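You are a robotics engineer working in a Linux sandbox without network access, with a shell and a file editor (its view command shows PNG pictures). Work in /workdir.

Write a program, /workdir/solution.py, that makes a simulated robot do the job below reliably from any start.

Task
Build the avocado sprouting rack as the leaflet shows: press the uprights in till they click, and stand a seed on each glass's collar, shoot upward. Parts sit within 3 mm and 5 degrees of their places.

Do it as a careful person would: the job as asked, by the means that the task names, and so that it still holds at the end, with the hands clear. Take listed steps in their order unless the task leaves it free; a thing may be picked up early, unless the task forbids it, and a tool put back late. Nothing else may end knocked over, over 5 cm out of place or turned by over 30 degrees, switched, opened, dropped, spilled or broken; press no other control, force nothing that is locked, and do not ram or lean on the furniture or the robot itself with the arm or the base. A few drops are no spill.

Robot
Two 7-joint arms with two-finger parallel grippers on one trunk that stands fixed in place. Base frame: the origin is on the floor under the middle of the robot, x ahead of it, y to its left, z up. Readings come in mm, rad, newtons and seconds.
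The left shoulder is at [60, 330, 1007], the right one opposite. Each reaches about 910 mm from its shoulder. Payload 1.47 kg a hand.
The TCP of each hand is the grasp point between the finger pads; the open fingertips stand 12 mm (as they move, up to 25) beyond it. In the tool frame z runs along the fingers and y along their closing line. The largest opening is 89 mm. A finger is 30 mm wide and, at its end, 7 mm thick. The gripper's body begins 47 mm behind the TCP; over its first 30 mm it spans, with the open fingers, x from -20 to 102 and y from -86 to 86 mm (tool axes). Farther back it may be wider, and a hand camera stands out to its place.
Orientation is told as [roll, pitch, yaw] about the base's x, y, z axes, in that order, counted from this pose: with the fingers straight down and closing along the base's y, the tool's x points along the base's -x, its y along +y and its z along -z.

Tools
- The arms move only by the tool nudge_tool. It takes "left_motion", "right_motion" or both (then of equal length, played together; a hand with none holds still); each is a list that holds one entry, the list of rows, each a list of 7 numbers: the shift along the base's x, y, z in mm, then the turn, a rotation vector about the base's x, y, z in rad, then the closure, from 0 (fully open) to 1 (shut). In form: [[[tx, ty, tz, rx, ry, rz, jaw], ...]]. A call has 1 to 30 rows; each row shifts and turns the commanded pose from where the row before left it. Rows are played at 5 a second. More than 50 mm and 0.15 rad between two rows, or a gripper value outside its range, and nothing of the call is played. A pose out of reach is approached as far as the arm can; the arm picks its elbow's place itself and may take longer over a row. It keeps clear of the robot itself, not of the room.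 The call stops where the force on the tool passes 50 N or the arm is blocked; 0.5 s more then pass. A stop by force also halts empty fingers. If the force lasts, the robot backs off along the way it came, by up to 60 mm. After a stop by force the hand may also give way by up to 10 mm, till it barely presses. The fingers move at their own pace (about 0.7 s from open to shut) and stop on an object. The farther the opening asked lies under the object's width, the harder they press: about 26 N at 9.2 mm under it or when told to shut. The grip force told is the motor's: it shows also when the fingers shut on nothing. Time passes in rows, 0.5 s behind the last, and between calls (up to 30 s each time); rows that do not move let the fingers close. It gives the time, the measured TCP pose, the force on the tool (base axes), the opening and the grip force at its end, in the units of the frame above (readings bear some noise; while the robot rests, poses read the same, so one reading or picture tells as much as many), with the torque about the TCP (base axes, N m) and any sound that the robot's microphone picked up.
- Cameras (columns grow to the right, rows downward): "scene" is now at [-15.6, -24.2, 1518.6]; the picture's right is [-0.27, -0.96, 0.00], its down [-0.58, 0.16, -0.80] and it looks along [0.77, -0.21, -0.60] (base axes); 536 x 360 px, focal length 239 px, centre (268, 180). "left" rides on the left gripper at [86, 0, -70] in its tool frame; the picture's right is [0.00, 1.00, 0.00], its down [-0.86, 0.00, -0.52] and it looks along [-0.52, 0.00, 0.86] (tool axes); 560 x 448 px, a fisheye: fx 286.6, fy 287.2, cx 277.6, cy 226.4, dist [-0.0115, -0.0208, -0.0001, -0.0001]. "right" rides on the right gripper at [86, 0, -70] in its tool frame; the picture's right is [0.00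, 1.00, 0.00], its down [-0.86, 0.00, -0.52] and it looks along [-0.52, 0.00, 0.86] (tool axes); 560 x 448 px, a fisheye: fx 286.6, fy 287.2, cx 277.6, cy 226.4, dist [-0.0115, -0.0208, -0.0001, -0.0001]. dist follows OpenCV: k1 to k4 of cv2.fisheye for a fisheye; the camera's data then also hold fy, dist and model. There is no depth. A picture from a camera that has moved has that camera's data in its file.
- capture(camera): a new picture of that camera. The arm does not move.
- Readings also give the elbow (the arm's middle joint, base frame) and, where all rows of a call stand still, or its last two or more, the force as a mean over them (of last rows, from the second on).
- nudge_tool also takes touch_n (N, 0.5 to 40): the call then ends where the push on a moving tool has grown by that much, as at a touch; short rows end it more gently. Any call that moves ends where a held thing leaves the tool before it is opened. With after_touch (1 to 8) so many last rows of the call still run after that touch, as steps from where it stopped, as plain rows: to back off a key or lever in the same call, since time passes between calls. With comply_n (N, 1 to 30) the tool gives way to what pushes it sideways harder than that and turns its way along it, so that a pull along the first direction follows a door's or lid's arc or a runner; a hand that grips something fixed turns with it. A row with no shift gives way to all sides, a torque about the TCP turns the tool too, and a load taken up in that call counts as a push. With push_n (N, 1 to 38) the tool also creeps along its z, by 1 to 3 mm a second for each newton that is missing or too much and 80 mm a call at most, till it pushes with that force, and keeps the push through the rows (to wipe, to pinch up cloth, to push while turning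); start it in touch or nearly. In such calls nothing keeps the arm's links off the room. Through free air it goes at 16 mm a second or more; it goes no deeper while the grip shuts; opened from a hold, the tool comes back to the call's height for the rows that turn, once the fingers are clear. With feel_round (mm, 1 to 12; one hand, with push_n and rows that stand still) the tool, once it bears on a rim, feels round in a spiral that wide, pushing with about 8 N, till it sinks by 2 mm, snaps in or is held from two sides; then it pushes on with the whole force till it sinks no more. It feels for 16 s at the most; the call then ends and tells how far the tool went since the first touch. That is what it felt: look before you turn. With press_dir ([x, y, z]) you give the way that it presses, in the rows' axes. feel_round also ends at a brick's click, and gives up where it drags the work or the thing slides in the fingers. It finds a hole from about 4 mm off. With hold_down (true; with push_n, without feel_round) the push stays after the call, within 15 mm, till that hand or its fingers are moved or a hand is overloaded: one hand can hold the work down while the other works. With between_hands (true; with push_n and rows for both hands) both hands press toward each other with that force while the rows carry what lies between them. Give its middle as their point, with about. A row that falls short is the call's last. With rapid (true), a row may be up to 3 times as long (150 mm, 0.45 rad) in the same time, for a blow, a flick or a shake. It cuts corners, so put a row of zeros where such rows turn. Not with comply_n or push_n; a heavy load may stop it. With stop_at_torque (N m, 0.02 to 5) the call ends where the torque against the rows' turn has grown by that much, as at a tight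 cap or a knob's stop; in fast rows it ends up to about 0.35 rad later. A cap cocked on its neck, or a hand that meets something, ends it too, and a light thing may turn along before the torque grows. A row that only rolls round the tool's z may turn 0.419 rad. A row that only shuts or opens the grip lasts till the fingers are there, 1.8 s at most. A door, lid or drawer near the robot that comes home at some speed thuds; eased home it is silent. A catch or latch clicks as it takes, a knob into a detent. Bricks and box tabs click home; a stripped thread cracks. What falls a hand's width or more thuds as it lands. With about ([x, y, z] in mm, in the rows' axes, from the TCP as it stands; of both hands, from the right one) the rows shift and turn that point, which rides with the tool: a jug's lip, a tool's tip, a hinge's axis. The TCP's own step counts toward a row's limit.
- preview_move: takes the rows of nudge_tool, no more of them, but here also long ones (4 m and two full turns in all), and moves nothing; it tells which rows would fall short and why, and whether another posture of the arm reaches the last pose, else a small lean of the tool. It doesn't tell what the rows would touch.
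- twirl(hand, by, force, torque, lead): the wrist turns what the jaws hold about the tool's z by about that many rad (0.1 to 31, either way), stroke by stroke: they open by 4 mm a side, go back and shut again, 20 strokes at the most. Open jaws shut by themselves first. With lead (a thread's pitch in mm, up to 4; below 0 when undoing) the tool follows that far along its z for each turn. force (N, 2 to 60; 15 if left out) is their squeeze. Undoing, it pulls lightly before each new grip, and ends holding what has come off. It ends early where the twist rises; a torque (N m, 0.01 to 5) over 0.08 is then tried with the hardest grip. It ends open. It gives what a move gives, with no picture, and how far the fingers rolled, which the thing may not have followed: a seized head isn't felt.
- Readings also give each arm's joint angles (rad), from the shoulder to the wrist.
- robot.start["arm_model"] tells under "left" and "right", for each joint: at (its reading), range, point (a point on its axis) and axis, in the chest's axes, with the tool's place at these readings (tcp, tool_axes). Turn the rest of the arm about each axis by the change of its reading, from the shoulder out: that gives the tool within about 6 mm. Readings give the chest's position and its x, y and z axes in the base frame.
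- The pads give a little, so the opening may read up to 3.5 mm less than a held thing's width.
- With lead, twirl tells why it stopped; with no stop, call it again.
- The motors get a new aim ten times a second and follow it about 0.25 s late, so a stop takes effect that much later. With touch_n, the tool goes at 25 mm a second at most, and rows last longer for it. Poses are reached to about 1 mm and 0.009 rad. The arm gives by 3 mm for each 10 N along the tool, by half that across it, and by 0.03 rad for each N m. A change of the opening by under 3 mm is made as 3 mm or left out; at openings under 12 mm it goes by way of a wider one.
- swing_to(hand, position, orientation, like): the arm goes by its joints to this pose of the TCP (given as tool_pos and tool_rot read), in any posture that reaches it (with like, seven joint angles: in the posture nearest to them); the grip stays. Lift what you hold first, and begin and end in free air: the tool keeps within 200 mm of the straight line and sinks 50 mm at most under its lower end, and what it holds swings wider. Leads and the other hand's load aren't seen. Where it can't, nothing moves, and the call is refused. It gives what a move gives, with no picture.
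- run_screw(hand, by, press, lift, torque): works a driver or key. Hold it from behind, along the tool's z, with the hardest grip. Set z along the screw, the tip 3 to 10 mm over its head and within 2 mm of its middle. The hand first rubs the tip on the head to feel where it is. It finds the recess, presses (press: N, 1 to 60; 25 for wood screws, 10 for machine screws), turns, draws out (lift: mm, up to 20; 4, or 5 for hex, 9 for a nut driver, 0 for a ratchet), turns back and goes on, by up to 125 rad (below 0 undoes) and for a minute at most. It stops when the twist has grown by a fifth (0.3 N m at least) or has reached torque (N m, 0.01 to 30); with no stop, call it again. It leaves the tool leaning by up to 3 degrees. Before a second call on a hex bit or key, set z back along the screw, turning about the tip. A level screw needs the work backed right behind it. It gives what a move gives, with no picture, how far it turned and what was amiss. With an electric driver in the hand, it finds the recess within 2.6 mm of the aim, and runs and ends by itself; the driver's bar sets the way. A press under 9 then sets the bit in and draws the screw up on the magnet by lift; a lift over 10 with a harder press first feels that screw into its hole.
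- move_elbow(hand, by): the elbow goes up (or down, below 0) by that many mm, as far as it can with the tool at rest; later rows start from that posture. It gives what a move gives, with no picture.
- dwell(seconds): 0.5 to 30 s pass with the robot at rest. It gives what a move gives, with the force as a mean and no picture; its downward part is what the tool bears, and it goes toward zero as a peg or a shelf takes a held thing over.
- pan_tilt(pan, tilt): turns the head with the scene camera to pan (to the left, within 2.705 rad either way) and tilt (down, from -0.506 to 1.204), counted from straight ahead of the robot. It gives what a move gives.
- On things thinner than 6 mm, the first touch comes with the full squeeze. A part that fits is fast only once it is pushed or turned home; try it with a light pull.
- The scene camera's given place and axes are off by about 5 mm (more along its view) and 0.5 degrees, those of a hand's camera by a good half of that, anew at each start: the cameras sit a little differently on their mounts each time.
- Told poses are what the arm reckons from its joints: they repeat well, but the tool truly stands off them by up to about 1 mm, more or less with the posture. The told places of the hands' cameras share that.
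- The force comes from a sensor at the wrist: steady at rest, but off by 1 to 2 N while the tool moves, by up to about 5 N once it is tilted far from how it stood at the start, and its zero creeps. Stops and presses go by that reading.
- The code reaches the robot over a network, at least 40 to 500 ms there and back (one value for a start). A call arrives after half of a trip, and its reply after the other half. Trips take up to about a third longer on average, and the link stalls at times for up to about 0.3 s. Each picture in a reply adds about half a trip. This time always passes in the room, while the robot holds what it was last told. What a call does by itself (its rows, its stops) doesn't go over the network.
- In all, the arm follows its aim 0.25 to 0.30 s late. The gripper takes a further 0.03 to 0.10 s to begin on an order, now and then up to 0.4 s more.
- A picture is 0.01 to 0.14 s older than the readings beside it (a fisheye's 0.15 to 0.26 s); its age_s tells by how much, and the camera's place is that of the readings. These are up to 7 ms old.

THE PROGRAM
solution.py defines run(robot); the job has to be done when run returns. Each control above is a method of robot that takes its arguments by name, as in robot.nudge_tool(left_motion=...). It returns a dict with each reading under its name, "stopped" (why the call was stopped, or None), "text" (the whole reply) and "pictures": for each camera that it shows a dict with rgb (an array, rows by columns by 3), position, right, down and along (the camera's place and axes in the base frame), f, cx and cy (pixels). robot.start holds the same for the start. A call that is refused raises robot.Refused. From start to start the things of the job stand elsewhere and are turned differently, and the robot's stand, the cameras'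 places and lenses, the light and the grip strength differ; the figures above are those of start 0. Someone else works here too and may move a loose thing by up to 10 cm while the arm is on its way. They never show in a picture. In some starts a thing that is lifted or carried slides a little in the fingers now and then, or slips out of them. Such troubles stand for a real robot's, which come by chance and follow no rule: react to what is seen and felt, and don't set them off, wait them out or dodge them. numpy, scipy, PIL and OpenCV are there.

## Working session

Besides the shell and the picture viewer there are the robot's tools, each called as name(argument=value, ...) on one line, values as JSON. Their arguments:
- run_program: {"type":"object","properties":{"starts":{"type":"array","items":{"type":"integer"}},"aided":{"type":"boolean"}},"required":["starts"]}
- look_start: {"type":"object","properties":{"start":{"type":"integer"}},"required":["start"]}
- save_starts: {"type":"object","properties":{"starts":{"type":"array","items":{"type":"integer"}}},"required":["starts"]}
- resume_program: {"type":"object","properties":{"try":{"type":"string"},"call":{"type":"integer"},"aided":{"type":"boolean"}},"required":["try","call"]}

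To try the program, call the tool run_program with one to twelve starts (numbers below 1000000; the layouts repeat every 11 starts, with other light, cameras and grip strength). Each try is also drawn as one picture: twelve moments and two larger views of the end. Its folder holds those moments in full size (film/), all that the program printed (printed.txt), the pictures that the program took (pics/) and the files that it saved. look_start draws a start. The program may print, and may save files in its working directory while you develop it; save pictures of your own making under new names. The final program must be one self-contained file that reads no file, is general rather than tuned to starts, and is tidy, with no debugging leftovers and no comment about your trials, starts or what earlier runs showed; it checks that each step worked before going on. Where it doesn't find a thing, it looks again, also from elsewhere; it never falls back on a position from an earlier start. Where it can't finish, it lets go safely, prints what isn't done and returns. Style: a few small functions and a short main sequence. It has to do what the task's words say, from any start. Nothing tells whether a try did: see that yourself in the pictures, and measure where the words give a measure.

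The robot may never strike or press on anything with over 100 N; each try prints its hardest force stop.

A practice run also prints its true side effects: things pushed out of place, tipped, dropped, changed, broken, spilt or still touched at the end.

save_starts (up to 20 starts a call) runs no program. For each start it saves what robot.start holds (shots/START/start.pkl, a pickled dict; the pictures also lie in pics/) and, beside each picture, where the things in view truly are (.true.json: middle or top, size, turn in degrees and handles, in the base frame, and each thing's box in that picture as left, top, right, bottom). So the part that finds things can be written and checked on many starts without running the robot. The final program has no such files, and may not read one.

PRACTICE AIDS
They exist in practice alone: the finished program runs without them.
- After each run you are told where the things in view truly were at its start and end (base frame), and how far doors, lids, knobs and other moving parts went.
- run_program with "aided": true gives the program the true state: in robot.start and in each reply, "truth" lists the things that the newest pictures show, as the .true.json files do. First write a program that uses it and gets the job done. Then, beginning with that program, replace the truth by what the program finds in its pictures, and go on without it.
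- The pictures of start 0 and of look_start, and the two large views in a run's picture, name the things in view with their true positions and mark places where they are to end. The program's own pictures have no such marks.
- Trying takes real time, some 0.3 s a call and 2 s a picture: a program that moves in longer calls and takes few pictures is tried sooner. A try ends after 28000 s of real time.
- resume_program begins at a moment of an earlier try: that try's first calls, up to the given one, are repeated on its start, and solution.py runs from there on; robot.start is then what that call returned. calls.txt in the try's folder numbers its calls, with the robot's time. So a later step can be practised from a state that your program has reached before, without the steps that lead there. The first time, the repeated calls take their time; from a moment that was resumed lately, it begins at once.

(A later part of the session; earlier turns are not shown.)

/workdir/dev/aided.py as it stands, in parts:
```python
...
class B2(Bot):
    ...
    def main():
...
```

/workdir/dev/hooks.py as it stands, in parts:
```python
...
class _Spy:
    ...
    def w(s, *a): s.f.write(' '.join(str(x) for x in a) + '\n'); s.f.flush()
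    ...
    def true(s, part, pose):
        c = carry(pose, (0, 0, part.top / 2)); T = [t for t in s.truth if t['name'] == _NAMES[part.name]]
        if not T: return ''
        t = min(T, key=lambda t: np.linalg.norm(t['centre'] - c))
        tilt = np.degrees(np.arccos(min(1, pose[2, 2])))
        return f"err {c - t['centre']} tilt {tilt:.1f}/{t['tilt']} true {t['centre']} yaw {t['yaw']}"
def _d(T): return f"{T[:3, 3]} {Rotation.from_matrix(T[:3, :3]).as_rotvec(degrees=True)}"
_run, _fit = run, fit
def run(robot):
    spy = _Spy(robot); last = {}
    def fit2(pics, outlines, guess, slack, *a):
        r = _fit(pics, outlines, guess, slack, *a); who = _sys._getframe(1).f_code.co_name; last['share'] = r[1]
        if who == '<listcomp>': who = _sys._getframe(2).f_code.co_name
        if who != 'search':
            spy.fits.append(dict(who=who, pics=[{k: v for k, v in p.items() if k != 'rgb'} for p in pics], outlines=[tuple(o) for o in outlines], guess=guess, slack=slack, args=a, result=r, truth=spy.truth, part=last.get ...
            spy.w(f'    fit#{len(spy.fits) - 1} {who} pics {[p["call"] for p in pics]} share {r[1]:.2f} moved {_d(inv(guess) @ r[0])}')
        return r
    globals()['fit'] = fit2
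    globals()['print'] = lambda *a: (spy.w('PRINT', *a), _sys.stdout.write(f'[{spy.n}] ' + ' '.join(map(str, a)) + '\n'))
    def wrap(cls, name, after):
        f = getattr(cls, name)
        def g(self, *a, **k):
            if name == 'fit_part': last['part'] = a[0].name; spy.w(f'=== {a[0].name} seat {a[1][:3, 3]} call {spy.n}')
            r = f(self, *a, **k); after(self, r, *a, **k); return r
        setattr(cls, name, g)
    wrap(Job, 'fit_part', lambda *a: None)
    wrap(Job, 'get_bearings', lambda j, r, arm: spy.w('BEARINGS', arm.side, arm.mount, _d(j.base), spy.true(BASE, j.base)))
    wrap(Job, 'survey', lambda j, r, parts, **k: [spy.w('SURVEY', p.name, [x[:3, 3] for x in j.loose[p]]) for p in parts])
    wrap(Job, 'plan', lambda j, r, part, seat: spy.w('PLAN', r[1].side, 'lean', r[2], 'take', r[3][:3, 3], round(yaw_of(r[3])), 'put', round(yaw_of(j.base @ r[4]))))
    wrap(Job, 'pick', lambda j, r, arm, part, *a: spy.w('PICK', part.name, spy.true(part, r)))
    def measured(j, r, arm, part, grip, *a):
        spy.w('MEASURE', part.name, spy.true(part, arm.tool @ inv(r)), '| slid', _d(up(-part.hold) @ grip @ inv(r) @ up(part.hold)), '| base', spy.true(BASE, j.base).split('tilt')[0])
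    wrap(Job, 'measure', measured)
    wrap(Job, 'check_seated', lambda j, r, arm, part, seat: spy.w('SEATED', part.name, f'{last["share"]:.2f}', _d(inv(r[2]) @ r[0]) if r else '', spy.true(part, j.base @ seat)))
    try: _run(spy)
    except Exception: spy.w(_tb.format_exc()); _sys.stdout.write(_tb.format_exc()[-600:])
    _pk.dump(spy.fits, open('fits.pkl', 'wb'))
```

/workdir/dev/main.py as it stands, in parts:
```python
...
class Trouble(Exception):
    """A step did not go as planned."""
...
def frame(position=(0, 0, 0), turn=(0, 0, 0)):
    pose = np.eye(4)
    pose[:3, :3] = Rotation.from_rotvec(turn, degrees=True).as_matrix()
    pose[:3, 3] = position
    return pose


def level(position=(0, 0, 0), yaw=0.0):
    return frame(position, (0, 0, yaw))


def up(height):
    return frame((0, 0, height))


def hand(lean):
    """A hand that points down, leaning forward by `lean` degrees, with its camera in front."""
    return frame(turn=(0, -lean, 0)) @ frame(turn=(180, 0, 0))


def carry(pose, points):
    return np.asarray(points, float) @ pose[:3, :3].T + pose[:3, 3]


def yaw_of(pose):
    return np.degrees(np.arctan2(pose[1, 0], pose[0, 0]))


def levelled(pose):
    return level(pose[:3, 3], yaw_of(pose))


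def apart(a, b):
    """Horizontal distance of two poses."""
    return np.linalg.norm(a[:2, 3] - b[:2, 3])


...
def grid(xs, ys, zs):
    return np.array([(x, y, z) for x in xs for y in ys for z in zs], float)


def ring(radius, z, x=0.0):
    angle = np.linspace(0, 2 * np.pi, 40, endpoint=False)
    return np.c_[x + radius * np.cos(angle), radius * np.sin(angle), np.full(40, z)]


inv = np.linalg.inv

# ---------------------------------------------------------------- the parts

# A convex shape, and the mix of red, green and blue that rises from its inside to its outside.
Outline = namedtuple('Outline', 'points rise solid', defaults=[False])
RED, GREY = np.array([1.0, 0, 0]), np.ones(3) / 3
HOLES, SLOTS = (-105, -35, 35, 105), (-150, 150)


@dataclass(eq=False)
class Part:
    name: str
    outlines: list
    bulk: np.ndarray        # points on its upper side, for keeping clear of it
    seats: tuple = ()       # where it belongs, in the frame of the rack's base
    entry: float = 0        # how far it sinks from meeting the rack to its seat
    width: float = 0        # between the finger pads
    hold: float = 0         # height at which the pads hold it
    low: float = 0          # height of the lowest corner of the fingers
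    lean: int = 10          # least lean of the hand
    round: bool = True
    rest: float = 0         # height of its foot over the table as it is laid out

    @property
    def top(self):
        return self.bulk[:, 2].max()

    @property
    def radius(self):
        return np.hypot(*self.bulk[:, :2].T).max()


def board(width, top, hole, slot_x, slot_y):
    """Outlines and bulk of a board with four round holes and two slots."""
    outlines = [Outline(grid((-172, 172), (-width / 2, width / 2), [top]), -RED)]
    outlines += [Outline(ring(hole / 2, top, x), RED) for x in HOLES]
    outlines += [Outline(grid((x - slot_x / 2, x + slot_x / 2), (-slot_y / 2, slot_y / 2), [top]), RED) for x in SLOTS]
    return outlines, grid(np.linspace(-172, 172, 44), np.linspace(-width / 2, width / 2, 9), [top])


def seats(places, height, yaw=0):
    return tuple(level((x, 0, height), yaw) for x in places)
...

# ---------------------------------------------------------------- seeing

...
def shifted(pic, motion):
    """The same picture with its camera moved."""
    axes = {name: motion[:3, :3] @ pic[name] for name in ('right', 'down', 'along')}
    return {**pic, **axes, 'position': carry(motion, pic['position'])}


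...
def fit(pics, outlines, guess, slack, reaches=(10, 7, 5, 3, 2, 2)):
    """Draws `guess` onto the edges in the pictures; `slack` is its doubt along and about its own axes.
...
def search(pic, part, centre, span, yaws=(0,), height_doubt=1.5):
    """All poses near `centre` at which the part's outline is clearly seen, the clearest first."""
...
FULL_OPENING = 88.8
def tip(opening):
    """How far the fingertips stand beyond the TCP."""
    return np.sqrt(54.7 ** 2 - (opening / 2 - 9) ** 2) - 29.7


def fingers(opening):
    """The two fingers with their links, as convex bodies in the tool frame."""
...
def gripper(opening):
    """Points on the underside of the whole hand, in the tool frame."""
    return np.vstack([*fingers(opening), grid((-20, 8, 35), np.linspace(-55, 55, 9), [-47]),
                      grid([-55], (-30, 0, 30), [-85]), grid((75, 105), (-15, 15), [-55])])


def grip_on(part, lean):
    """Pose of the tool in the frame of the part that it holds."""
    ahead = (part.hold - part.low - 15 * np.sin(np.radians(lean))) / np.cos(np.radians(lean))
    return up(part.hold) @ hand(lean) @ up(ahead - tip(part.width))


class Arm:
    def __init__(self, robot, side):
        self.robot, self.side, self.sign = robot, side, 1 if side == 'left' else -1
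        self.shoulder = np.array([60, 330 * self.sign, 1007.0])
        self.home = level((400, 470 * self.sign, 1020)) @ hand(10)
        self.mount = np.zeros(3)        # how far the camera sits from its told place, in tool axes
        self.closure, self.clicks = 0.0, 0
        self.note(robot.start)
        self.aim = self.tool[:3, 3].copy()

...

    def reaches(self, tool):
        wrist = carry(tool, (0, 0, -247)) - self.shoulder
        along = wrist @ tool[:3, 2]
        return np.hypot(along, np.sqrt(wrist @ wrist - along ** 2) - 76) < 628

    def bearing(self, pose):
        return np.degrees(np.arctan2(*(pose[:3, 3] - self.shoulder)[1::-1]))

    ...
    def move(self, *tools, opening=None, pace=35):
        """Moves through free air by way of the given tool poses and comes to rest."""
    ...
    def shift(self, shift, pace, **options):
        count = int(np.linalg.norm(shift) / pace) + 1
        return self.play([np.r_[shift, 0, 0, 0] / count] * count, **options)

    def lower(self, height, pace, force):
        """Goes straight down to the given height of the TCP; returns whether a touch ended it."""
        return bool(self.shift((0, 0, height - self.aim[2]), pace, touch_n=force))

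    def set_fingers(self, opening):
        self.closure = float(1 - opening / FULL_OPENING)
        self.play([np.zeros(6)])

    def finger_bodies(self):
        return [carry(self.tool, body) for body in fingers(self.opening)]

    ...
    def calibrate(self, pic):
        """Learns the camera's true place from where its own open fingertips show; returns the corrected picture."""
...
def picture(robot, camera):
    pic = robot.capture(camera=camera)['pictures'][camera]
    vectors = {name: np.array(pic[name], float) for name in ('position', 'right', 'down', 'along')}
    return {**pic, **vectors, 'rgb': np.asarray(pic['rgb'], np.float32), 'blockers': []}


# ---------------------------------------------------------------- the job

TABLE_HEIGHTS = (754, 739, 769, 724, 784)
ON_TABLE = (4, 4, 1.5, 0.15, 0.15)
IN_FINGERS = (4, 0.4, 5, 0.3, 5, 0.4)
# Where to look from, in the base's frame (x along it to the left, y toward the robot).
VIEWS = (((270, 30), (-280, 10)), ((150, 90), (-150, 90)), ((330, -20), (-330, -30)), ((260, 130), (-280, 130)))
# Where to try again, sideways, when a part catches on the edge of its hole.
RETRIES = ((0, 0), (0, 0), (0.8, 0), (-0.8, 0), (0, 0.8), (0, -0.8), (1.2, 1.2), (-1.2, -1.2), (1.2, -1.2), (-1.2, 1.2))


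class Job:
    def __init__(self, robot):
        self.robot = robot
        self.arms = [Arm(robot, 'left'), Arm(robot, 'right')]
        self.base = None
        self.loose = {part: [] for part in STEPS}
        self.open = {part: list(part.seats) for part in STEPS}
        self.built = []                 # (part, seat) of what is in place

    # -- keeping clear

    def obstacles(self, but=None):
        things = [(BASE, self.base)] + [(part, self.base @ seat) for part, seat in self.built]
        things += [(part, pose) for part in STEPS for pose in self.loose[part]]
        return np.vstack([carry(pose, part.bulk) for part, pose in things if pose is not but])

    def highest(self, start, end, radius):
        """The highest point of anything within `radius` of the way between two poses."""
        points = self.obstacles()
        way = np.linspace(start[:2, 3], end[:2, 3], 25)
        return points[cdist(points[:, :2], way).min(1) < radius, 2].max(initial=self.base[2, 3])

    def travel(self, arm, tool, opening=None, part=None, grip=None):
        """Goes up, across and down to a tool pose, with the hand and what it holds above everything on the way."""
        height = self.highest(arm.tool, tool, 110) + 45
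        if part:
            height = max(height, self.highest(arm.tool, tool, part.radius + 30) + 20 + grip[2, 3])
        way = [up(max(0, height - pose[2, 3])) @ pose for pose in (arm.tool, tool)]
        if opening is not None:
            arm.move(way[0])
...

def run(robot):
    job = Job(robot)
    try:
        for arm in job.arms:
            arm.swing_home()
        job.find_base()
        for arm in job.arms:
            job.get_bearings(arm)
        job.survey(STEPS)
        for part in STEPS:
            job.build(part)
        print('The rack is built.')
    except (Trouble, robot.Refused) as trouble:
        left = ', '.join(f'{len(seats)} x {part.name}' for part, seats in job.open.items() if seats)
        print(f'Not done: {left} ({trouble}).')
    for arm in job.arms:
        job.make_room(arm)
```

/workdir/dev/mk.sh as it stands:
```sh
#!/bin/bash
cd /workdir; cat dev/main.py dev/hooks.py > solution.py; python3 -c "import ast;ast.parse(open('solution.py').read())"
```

View /workdir/pics/a.png

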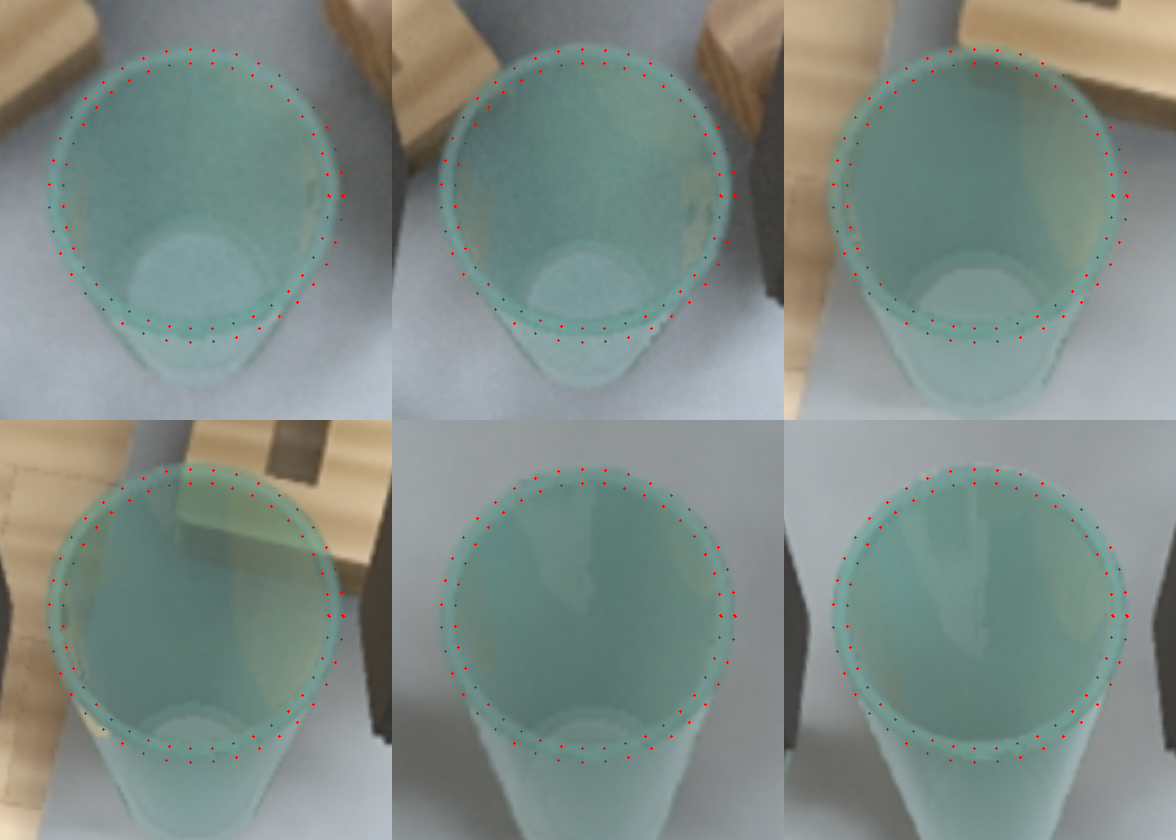

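```bash
cd /workdir && cp dev/main.py dev/main_v1.py && python3 - <<'E'
s=open('dev/main.py').read()
a=s.index('# ---------------------------------------------------------------- the parts')
b=s.index('# ---------------------------------------------------------------- seeing')
parts='''# ---------------------------------------------------------------- the parts

# A convex shape, and the mix of red, green and blue that rises from its inside to its outside.
Outline = namedtuple('Outline', 'points rise solid', defaults=[False])
RED, GREY, UNGREEN, UNBROWN = np.array([(1, 0, 0), (1 / 3, 1 / 3, 1 / 3), (2.5, -2.5, 0), (-0.5, 0, 1)])
HOLES, SLOTS = (-105, -35, 35, 105), (-150, 150)


@dataclass(eq=False)
class Part:
    name: str
    outlines: list
    bulk: np.ndarray        # points on its upper side, for keeping clear of it
    seats: tuple            # where it belongs, in the frame of the rack's base
    on: 'Part' = None       # the part that it is lined up with
    entry: float = 0        # how far it sinks from meeting the rack to its seat
    short: float = 4        # how far above its seat a touch still counts as home
    width: float = 0        # between the finger pads
    hold: float = 0         # height at which the pads hold it
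    low: float = 0          # height of the lowest corner of the fingers
    lean: int = 10          # least lean of the hand
    stage: float = 70       # how far in front of its seat it is measured in the fingers
    rest: float = 0         # height of its foot over the table as it is laid out
    round: bool = True

    @property
    def top(self):
        return self.bulk[:, 2].max()

    @property
    def radius(self):
        return np.hypot(*self.bulk[:, :2].T).max()

    @property
    def marks(self):
        """The outlines that show once it is in the rack."""
        return self.outlines[:1] if self is GLASS else self.outlines

    def body(self, pose):
        return carry(pose, np.r_[self.bulk, self.bulk * (1, 1, 0)] * 1.05)


def board(width, top, hole, slot_x, slot_y):
    """Outlines and bulk of a board with four round holes and two slots."""
    outlines = [Outline(grid((-172, 172), (-width / 2, width / 2), [top]), -RED)]
    outlines += [Outline(ring(hole / 2, top, x), RED) for x in HOLES]
    outlines += [Outline(grid((x - slot_x / 2, x + slot_x / 2), (-slot_y / 2, slot_y / 2), [top]), RED) for x in SLOTS]
    return outlines, grid(np.linspace(-172, 172, 44), np.linspace(-width / 2, width / 2, 9), [top])


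def seats(places, height, yaw=0):
    return tuple(level((x, 0, height), yaw) for x in places)


BASE = Part('base', *board(96, 20, 44, 12.5, 36.5), seats([0], 0), round=False)
UPRIGHT = Part('upright',
               [Outline(grid((-x, x), (-6, 6), zs), RED, True) for x, zs in ((18, (0, 12)), (28, (12, 62)), (13, (62, 81)))],
               np.r_[grid((-28, -20, 20, 28), (-6, 6), [62]), grid((-13, -4, 4, 13), (-6, 6), [81])],
               seats(SLOTS, 8, 90), BASE, entry=12, short=5, width=12, hold=52, low=24, stage=0, rest=6, round=False)
RAIL = Part('rail', *board(58, 12, 45, 13.5, 28), seats([0], 70), BASE,
            entry=19, width=58, hold=6, low=1, lean=0, stage=85, round=False)
GLASS = Part('glass', [Outline(ring(21, 104), UNGREEN), Outline(np.r_[ring(21, 0), ring(21, 104)], UNGREEN)], ring(21, 104),
             seats(HOLES, 7), RAIL, entry=75, short=6, width=42, hold=94, low=79, lean=20)
COLLAR = Part('collar', [Outline(ring(24.5, 19), -GREY), Outline(ring(6, 6), GREY)], ring(24.5, 19),
              seats(HOLES, 103), GLASS, entry=8, width=49, hold=16.5, low=2)
EGG = np.vstack([ring(r, z) for r, z in ((8, 1), (14, 7), (17, 13), (18, 19), (17, 26), (14, 34), (9, 41))])
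SEED = Part('seed', [Outline(EGG, UNBROWN)], np.r_[ring(18, 25), ring(10, 42), ring(6, 62)][::2],
            seats(HOLES, 109), COLLAR, entry=13, short=12, width=36, hold=19, low=5)
STEPS = (UPRIGHT, RAIL, GLASS, COLLAR, SEED)


def moved(outlines, pose):
    return [outline._replace(points=carry(pose, outline.points)) for outline in outlines]


'''
s=s[:a]+parts+s[b:]
a=s.index('# ---------------------------------------------------------------- the job')
print(s[a:a+1100])
job='''# ---------------------------------------------------------------- the job

TABLE_HEIGHTS = (754, 739, 769, 724, 784)
# Where to look from, in the base's frame (x along it to the left, y toward the robot).
VIEWS = (((270, 30), (-280, 10)), ((150, 90), (-150, 90)), ((330, -20), (-330, -30)), ((260, 130), (-280, 130)))
# Small offsets from the seat for successive attempts at setting a part in.
NUDGES = ((0, 0), (0, 0), (0.9, 0), (-0.9, 0), (0, 0.9), (0, -0.9))


class Job:
    def __init__(self, robot):
        self.robot = robot
        self.arms = [Arm(robot, 'left'), Arm(robot, 'right')]
        self.base = None
        self.loose = {part: [] for part in STEPS}
        self.open = {part: list(part.seats) for part in STEPS}
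        self.built = [(BASE, BASE.seats[0])]

    # -- keeping clear

    def obstacles(self, but=None):
        things = [(part, self.base @ seat) for part, seat in self.built]
        things += [(part, pose) for part in STEPS for pose in self.loose[part]]
        return np.vstack([carry(pose, part.bulk) for part, pose in things if pose is not but])

    def highest(self, start, end, radius):
        """The highest point of anything within `radius` of the way between two poses."""
        points = self.obstacles()
        way = np.linspace(start[:2, 3], end[:2, 3], 25)
        return points[cdist(points[:, :2], way).min(1) < radius, 2].max(initial=self.base[2, 3])

    def travel(self, arm, tool, opening=None):
        """Goes up, across and down to a tool pose, with the hand and what it holds above everything on the way."""
        height = self.highest(arm.tool, tool, 110) + 45
        if arm.part:
            spare = 18 + 0.14 * arm.part.radius
            height = max(height, self.highest(arm.tool, tool, arm.part.radius + 30) + spare + arm.grip[2, 3])
        way = [up(max(0, height - pose[2, 3])) @ pose for pose in (arm.tool, tool)]
        if opening is not None and way[0][2, 3] > arm.tool[2, 3]:
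            arm.move(way.pop(0))
        arm.move(*way, tool, opening=opening)

    def other(self, arm):
        return self.arms[arm is self.arms[0]]

    def make_room(self, arm):
        other = self.other(arm)
        if apart(other.tool, other.home) > 20:
            self.travel(other, other.home, opening=60)

    # -- finding things

    def find_base(self):
        for pan, tilt in ((0, 0.75), (0.25, 0.6), (-0.25, 0.6)):
            self.robot.pan_tilt(pan=pan, tilt=tilt)
            pic = picture(self.robot, 'scene')
            for height in TABLE_HEIGHTS:
                found = search(pic, BASE, np.array([700, 0, height]), 240, np.arange(66, 115, 3), 2)
                if found:
                    self.base = found[0]
                    return
        raise Trouble("the rack's base was not found")

    def view(self, arm, x, y):
        """Takes a picture straight down from above the point (x, y) of the base's frame."""
        self.make_room(arm)
        self.travel(arm, self.base @ level((x, y, 250), -90) @ hand(31), opening=FULL_OPENING)
        return arm.look()

    def get_bearings(self, arm):
        """Calibrates the arm's camera and fixes the base's place with it."""
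        pic = arm.calibrate(self.view(arm, 40 * arm.sign, 20))
        for lift in (0, 12, -12, 24, -24):
            found = search(pic, BASE, self.base[:3, 3] + (0, 0, lift), 60, yaw_of(self.base) + np.arange(-6, 7, 3), 8)
            if found:
                self.base = found[0]
                return
        raise Trouble("the rack's base was not found from close by")

    def lying_about(self, pic, part):
        """The loose parts of one kind that the picture shows."""
        yaws = [0] if part.round else yaw_of(self.base @ part.seats[0]) + np.arange(-24, 25, 3 if part is RAIL else 8)
        centre = np.r_[pic['position'][:2], self.base[2, 3] + part.rest]
        on_rack = carry(self.base, BASE.bulk)[:, :2]
        return [pose for pose in search(pic, part, centre, 210, yaws) if cdist(on_rack, [pose[:2, 3]]).min() > 10]

    def survey(self, parts):
        """Looks from more and more places until as many loose parts are known as there are open seats."""
        for part in parts:
            self.loose[part] = []
        for pair in VIEWS:
            for arm, (x, y) in sorted(zip(self.arms, pair), key=lambda v: apart(v[0].tool, v[0].home) < 20):
                missing = [part for part in parts if len(self.loose[part]) < len(self.open[part])]
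                if not missing:
                    return
                pic = self.view(arm, x, y)
                for part in missing:
                    new = [p for p in self.lying_about(pic, part) if all(apart(p, old) > part.radius for old in self.loose[part])]
                    self.loose[part] = (self.loose[part] + new)[:len(self.open[part])]

    def sight_rack(self, pic, part, seat, bodies):
        """The base's pose as told by the part that `part` sits on, or None where that isn't seen."""
        index = min((i for i, (p, _) in enumerate(self.built) if p is part.on), key=lambda i: apart(self.built[i][1], seat))
        under = self.built[index][1]
        bodies = bodies + [p.body(self.base @ s) for p, s in self.built if p.on is part.on]
        slack = (3, 3, 0.3, 0.01, 0.01, 0.01) if part.on.round else (3, 3, 1.5, 0.15, 0.15, 0.7)
        pose, share = fit([{**pic, 'blockers': pic['blockers'] + bodies}], part.on.marks, self.base @ under, slack)
        return pose @ inv(under) if share > 0.55 else None

    # -- choosing a grip

    def headings(self, arm, part, pose, lean, lift, opening, obstacles, spare):
        """(cost, pose turned to that heading) for each heading of the hand that the arm can reach."""
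        grip, points, options = grip_on(part, lean), gripper(opening), []
        for turn in range(0, 360, 10 if part.round else 180):
            turned = pose @ level(yaw=turn)
            askew = abs((yaw_of(turned) - arm.bearing(pose) + 180) % 360 - 180)
            if askew < 110 and arm.reaches(turned @ grip, spare) and arm.reaches(up(lift) @ turned @ grip, spare):
                body = carry(turned @ grip, points)
                room = cdist(body[:, :2], obstacles[:, :2])[body[:, 2:] < obstacles[:, 2] + 1].min(initial=14)
                options.append((0.1 * askew + 0.5 * (14 - room) ** 2, turned))
        return options

    def plan(self, part, seat):
        """Chooses the loose part, the arm, and the hand's lean and headings for picking it up and for setting it in."""
        plans, goal, rise = [], self.base @ seat, part.entry + 30
        for index, pose in enumerate(self.loose[part]):
            obstacles = self.obstacles(but=pose)
            near = [obstacles[cdist(obstacles[:, :2], [p[:2, 3]])[:, 0] < 150] for p in (pose, goal)]
            for arm in self.arms:
                for lean in range(part.lean, 46, 2):
                    takes = self.headings(arm, part, pose, lean, goal[2, 3] - pose[2, 3] + rise, part.width + 18, near[0], 20)
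                    puts = takes and self.headings(arm, part, goal, lean, rise, part.width + 10, near[1], 35)
                    if puts:
                        take, put = (min(options, key=lambda o: o[0]) for options in (takes, puts))
                        cost = lean + take[0] + put[0] + 0.02 * abs(pose[1, 3] - arm.shoulder[1])
                        plans.append((cost, index, arm, lean, take[1], inv(self.base) @ put[1]))
        if not plans:
            raise Trouble(f'no {part.name} is within reach')
        return min(plans, key=lambda p: p[0])[1:]

    # -- handling a part

    def pick(self, arm, part, pose, grip):
        """Looks at the part from just above it and again with the fingers round it; takes it and returns where it stood."""
        slack = (4, 4, 0.7, 0.1, 0.1, 0.01 if part.round else 2)
        self.travel(arm, up(part.top - part.low + 10) @ pose @ grip, opening=part.width + 18)
        seen, share = fit([arm.look()], part.outlines, pose, slack)
        if share < 0.5 or apart(seen, pose) > 8:
            raise Trouble(f'the {part.name} is not where it was seen')
        pose = levelled(seen)
        arm.move(up(part.top - part.low + 4) @ pose @ grip)
        if arm.lower((pose @ grip)[2, 3], 5, 5) and arm.tool[2, 3] > (pose @ grip)[2, 3] + 3:
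            raise Trouble(f'the fingers met something on their way down to the {part.name}')
        seen, share = fit([arm.look()], part.outlines, pose, slack)
        if share < 0.4 or apart(seen, pose) > 3:
            raise Trouble(f'the {part.name} is not between the fingers')
        arm.take(part, levelled(seen))
        return levelled(seen)

    def measure(self, arm, seat, watcher):
        """Finds from new pictures where the rack is and how the held part lies in the fingers."""
        part, held = arm.part, arm.tool @ inv(arm.grip)
        pics = [arm.look()]
        base = self.sight_rack(pics[0], part, seat, [part.body(held)])
        if base is None:
            raise Trouble(f'the {part.on.name} is not where it was seen')
        if watcher:
            side = watcher.look()
            side['blockers'] += arm.finger_bodies()
            other = self.sight_rack(side, part, seat, [part.body(held)])
            if other is not None:
                pics.append(shifted(side, base @ inv(other)))
        self.base, pivot = levelled(base), up(part.hold)
        guesses = [held @ pivot @ frame((0, 0, -drop), (0, tilt, 0)) for drop, tilt in ((0, 0), (6, 0), (6, 6), (6, -6))]
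        fits = [fit(pics, moved(part.outlines, inv(pivot)), guess, (4, 0.4, 5, 0.3, 5, 0.4)) for guess in guesses]
        seen, share = max(fits, key=lambda f: f[1] + 0.04 * (f is fits[0]))
        if share > 0.3:
            arm.grip = pivot @ inv(seen) @ arm.tool

    def post_watcher(self, arm, seat):
        """Puts the other hand where its camera sees the held upright and its slot from the side."""
        watcher = self.other(arm)
        place = level((self.base @ seat)[:3, 3], yaw_of(self.base) - 90 - 68 * watcher.sign)
        self.travel(watcher, place @ frame((-165, 0, 105)) @ hand(45), opening=FULL_OPENING)
        return watcher

    def insert(self, arm, seat):
        """Carries the held part to its seat, lines it up and lowers it; tries again where it catches."""
        part, watcher = arm.part, None
        for attempt, (dx, dy) in enumerate(NUDGES):
            self.travel(arm, self.base @ frame((0, part.stage, part.entry + 20)) @ seat @ arm.grip)
            if part is UPRIGHT and not watcher:
                watcher = self.post_watcher(arm, seat)
            self.measure(arm, seat, watcher)
            home = self.base @ frame((dx, dy, 0)) @ seat @ arm.grip
            self.travel(arm, up(part.entry + 5) @ home)
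            touched = arm.lower(home[2, 3] - 9, 2, 4 if part.round else 6)
            arm.check_held()
            if touched and arm.tool[2, 3] < home[2, 3] + part.short:
                return True
            arm.move(up(part.entry + 20) @ home, pace=15)
        return False

    def put_back(self, arm, pose):
        """Sets the held part down where it stood."""
        self.travel(arm, up(25) @ pose @ arm.grip)
        arm.lower(arm.tool[2, 3] - 35, 2, 4)

    def press(self, arm, seat):
        """Presses on the upright with the shut fingertips till it clicks, steering against the arm's sideways give."""
        top = self.base @ seat @ up(UPRIGHT.top)
        tool = next(t for t in (top @ hand(lean) @ frame((15, 0, -tip(0))) for lean in range(8, 60, 2)) if arm.reaches(up(30) @ t))
        arm.move(up(25) @ tool)
        arm.set_fingers(0)
        arm.move(up(5) @ tool, pace=8)
        start, idle, clicks, sent = arm.tool[:3, 3], arm.force, self.clicks(), np.zeros(3)
        for depth in range(7, 45, 3):
            give, force = arm.tool[:3, 3] - start - sent, arm.force - idle
            if self.clicks() > clicks or force[2] > 30:
                break
            drift = (give[:2] - 0.3 * force[:2]) / max(give[2], 4) * (give[2] + 3)
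            arm.shift(np.r_[-drift, -depth] - sent, 2)
            sent = np.r_[-drift, -depth]
        arm.shift(-sent + (0, 0, 25), 10)

    def clicks(self):
        return sum(arm.clicks for arm in self.arms)

    def check_seated(self, arm, part, seat):
        """Looks whether the part sits in its place; returns where it is seen if it does not."""
        pic, goal = arm.look(), self.base @ seat
        seen, share = fit([pic], part.marks, goal, (3, 3, 3, 1.5, 1.5, 0.01 if part.round else 1))
        return seen, share, goal

    def fit_part(self, part, seat):
        """Fetches one loose part and sets it into its seat."""
        index, arm, lean, pose, goal = self.plan(part, seat)
        self.make_room(arm)
        clicks, done = self.clicks(), False
        try:
            pose = self.pick(arm, part, pose, grip_on(part, lean))
            del self.loose[part][index]
            done = self.insert(arm, goal)
        finally:
            if arm.holds() and not done:
                self.put_back(arm, pose)
            arm.let_go(part)
        if not done:
            raise Trouble(f'the {part.name} does not go into its place')
        for _ in range(3):
            if part is UPRIGHT and self.clicks() == clicks:
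                self.press(arm, goal)
        self.check_seated(arm, part, goal)

    def build(self, part):
        """Fills all seats of one kind of part, beginning with the one farthest from where the parts lie."""
        for _ in range(len(part.seats) + 5):
            if not self.loose[part]:
                break
            self.open[part].sort(key=lambda seat: apart(self.base @ seat, self.loose[part][0]))
            try:
                self.fit_part(part, self.open[part][-1])
                self.built.append((part, self.open[part].pop()))
            except Trouble as trouble:
                print(f'Looking again: {trouble}.')
                self.survey([part])
        if self.open[part]:
            raise Trouble(f'a {part.name} could not be found or put in place')


'''
b=s.index('def run(robot):')
s=s[:a]+job+s[b:]
s=s.replace('''        self.closure, self.clicks = 0.0, 0
''','''        self.part = self.grip = None    # what it holds, and the tool's pose in that part's frame
        self.closure, self.clicks = 0.0, 0
''')
s=s.replace('''    def reaches(self, tool):
        wrist = carry(tool, (0, 0, -247)) - self.shoulder
        along = wrist @ tool[:3, 2]
        return np.hypot(along, np.sqrt(wrist @ wrist - along ** 2) - 76) < 628
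''','''    def reaches(self, tool, spare=20):
        wrist = carry(tool, (0, 0, -247)) - self.shoulder
        along = wrist @ tool[:3, 2]
        return np.hypot(along, np.sqrt(wrist @ wrist - along ** 2) - 76) < 648 - spare
''')
s=s.replace('''    def finger_bodies(self):''','''    def holds(self):
        return self.part is not None and -4 < self.opening - self.part.width < 2

    def check_held(self):
        if not self.holds():
            raise Trouble(f'the {self.part.name} is not in the fingers')

    def take(self, part, pose):
        self.set_fingers(0)
        self.part, self.grip = part, inv(pose) @ self.tool
        self.check_held()

    def let_go(self, part):
        """Opens the fingers and lifts them clear of the part."""
        self.set_fingers(max(self.opening, part.width + 10))
        self.part = None
        self.shift((0, 0, part.top - part.low + 20), 20)

    def finger_bodies(self):''')
open('dev/main.py','w').write(s)

h=open('dev/hooks.py').read()
h=h.replace('''    def measured(j, r, arm, part, grip, *a):
        spy.w('MEASURE', part.name, spy.true(part, arm.tool @ inv(r)), '| slid', _d(up(-part.hold) @ grip @ inv(r) @ up(part.hold)), '| base', spy.true(BASE, j.base).split('tilt')[0])
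''','''    def measured(j, r, arm, seat, *a):
        part = arm.part; under = min((s for p, s in j.built if p is part.on), key=lambda s: apart(s, seat))
        spy.w('MEASURE', part.name, f"{last['best']:.2f}", spy.true(part, arm.tool @ inv(arm.grip)).split('true')[0], '| slid', _d(up(-part.hold) @ last['grip'] @ inv(arm.grip) @ up(part.hold)), '| rack', f"{last['rack']:.2f}", spy.true(part.on, j.base @ under).split('tilt')[0])
    def lowered(j, r, height, *a):
        if j.part: spy.w('LOWER', r, f'{j.tool[2, 3] - height - 9:.1f}', j.force, spy.true(j.part, j.tool @ inv(j.grip)))
    wrap(Arm, 'lower', lowered)
''')
h=h.replace('''            r = f(self, *a, **k); after(self, r, *a, **k); return r''','''            if name == 'measure': last['grip'] = a[0].grip; last['best'] = 0
            r = f(self, *a, **k); after(self, r, *a, **k); return r''')
h=h.replace('''        if who != 'search':''','''        if who == 'measure': last['best'] = max(last['best'], r[1])
        if who == 'sight_rack': last['rack'] = r[1]
        if who != 'search':''')
h=h.replace("    try: _run(spy)","""    _look = Arm.look
    def look(a): p = _look(a); p.update(tool=a.tool, opening=a.opening, grip=a.grip); return p
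    Arm.look = look
    try: _run(spy)""")
open('dev/hooks.py','w').write(h)
E
dev/mk.sh; cat > dev/lg.sh <<'E'
#!/bin/bash
for d in /workdir/runs/$1*; do echo "## $d"; grep -vE "^  \.|^    fit" $d/log.txt | cut -c1-${2:-190}; done
E
chmod +x dev/lg.sh
```

```text
# ---------------------------------------------------------------- the job

TABLE_HEIGHTS = (754, 739, 769, 724, 784)
ON_TABLE = (4, 4, 1.5, 0.15, 0.15)
IN_FINGERS = (4, 0.4, 5, 0.3, 5, 0.4)
# Where to look from, in the base's frame (x along it to the left, y toward the robot).
VIEWS = (((270, 30), (-280, 10)), ((150, 90), (-150, 90)), ((330, -20), (-330, -30)), ((260, 130), (-280, 130)))
# Where to try again, sideways, when a part catches on the edge of its hole.
RETRIES = ((0, 0), (0, 0), (0.8, 0), (-0.8, 0), (0, 0.8), (0, -0.8), (1.2, 1.2), (-1.2, -1.2), (1.2, -1.2), (-1.2, 1.2))


class Job:
    def __init__(self, robot):
        self.robot = robot
        self.arms = [Arm(robot, 'left'), Arm(robot, 'right')]
        self.base = None
        self.loose = {part: [] for part in STEPS}
        self.open = {part: list(part.seats) for part in STEPS}
        self.built = []                 # (part, seat) of what is in place

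    # -- keeping clear

    def obstacles(self, but=None):
        things = [(BASE, self.base)] + [(part, self.base @ seat) for part, seat in self.built]
        t
```

run_program(starts=[1], aided=true)

```text
start 1: the program ran to its end; ended at 631 s after 329 calls; force stops 0; side effects: none; picture: runs/018_start1/film.png
truly, at the start (base frame, mm): rack base middle [705.0, -77.0, 764.0], turned -87.0 degrees; sprouting glass middle [687.0, 163.0, 806.0], turned -87.0 degrees; sprouting glass middle [683.0, 242.0, 806.0], turned -87.0 degrees; sprouting glass middle [767.0, 167.0, 806.0], turned -87.0 degrees; sprouting glass middle [763.0, 247.0, 806.0], turned -87.0 degrees; rack rail middle [595.0, -83.0, 760.0], turned -87.0 degrees; seed collar middle [608.0, -317.0, 763.0], turned -87.0 degrees; sprouted seed middle [763.0, -309.0, 785.0], turned -87.0 degrees; seed collar middle [612.0, -402.0, 763.0], turned -87.0 degrees; sprouted seed middle [767.0, -379.0, 785.0], turned -37.0 degrees; seed collar middle [690.0, -313.0, 763.0], turned -87.0 degrees; sprouted seed middle [831.0, -305.0, 785.0], turned 13.0 degrees; seed collar middle [694.0, -398.0, 763.0], turned -87.0 degrees; sprouted seed middle [835.0, -375.0, 785.0], turned 63.0 degrees; rack upright middle [586.0, 229.0, 800.0], turned -87.0 degrees; rack upright middle [590.0, 165.0, 800.0], turned -87.0 degrees
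truly, at the end (base frame, mm): rack base middle [705.0, -76.0, 764.0], turned -87.0 degrees; sprouting glass middle [699.0, 29.0, 813.0], turned -124.0 degrees; sprouting glass middle [710.0, -181.0, 813.0], turned -114.0 degrees; sprouting glass middle [702.0, -41.0, 813.0], turned -114.0 degrees; sprouting glass middle [705.0, -111.0, 813.0], turned -114.0 degrees; rack rail middle [704.0, -76.0, 830.0], turned -87.0 degrees; seed collar middle [699.0, 29.0, 867.0], turned -54.0 degrees; sprouted seed middle [701.0, -40.0, 894.0], turned -48.0 degrees; seed collar middle [701.0, -41.0, 867.0], turned -24.0 degrees; sprouted seed middle [699.0, 30.0, 894.0], turned 7.0 degrees; seed collar middle [710.0, -180.0, 867.0], turned -83.0 degrees; sprouted seed middle [706.0, -112.0, 894.0], turned 59.0 degrees; seed collar middle [705.0, -112.0, 867.0], turned -34.0 degrees; sprouted seed middle [709.0, -179.0, 894.0], turned 106.0 degrees; rack upright middle [697.0, 73.0, 803.0], turned -87.0 degrees; rack upright middle [712.0, -226.0, 803.0], turned -87.0 degrees
[182] Looking again: the glass does not go into its place.
[328] The rack is built.
```

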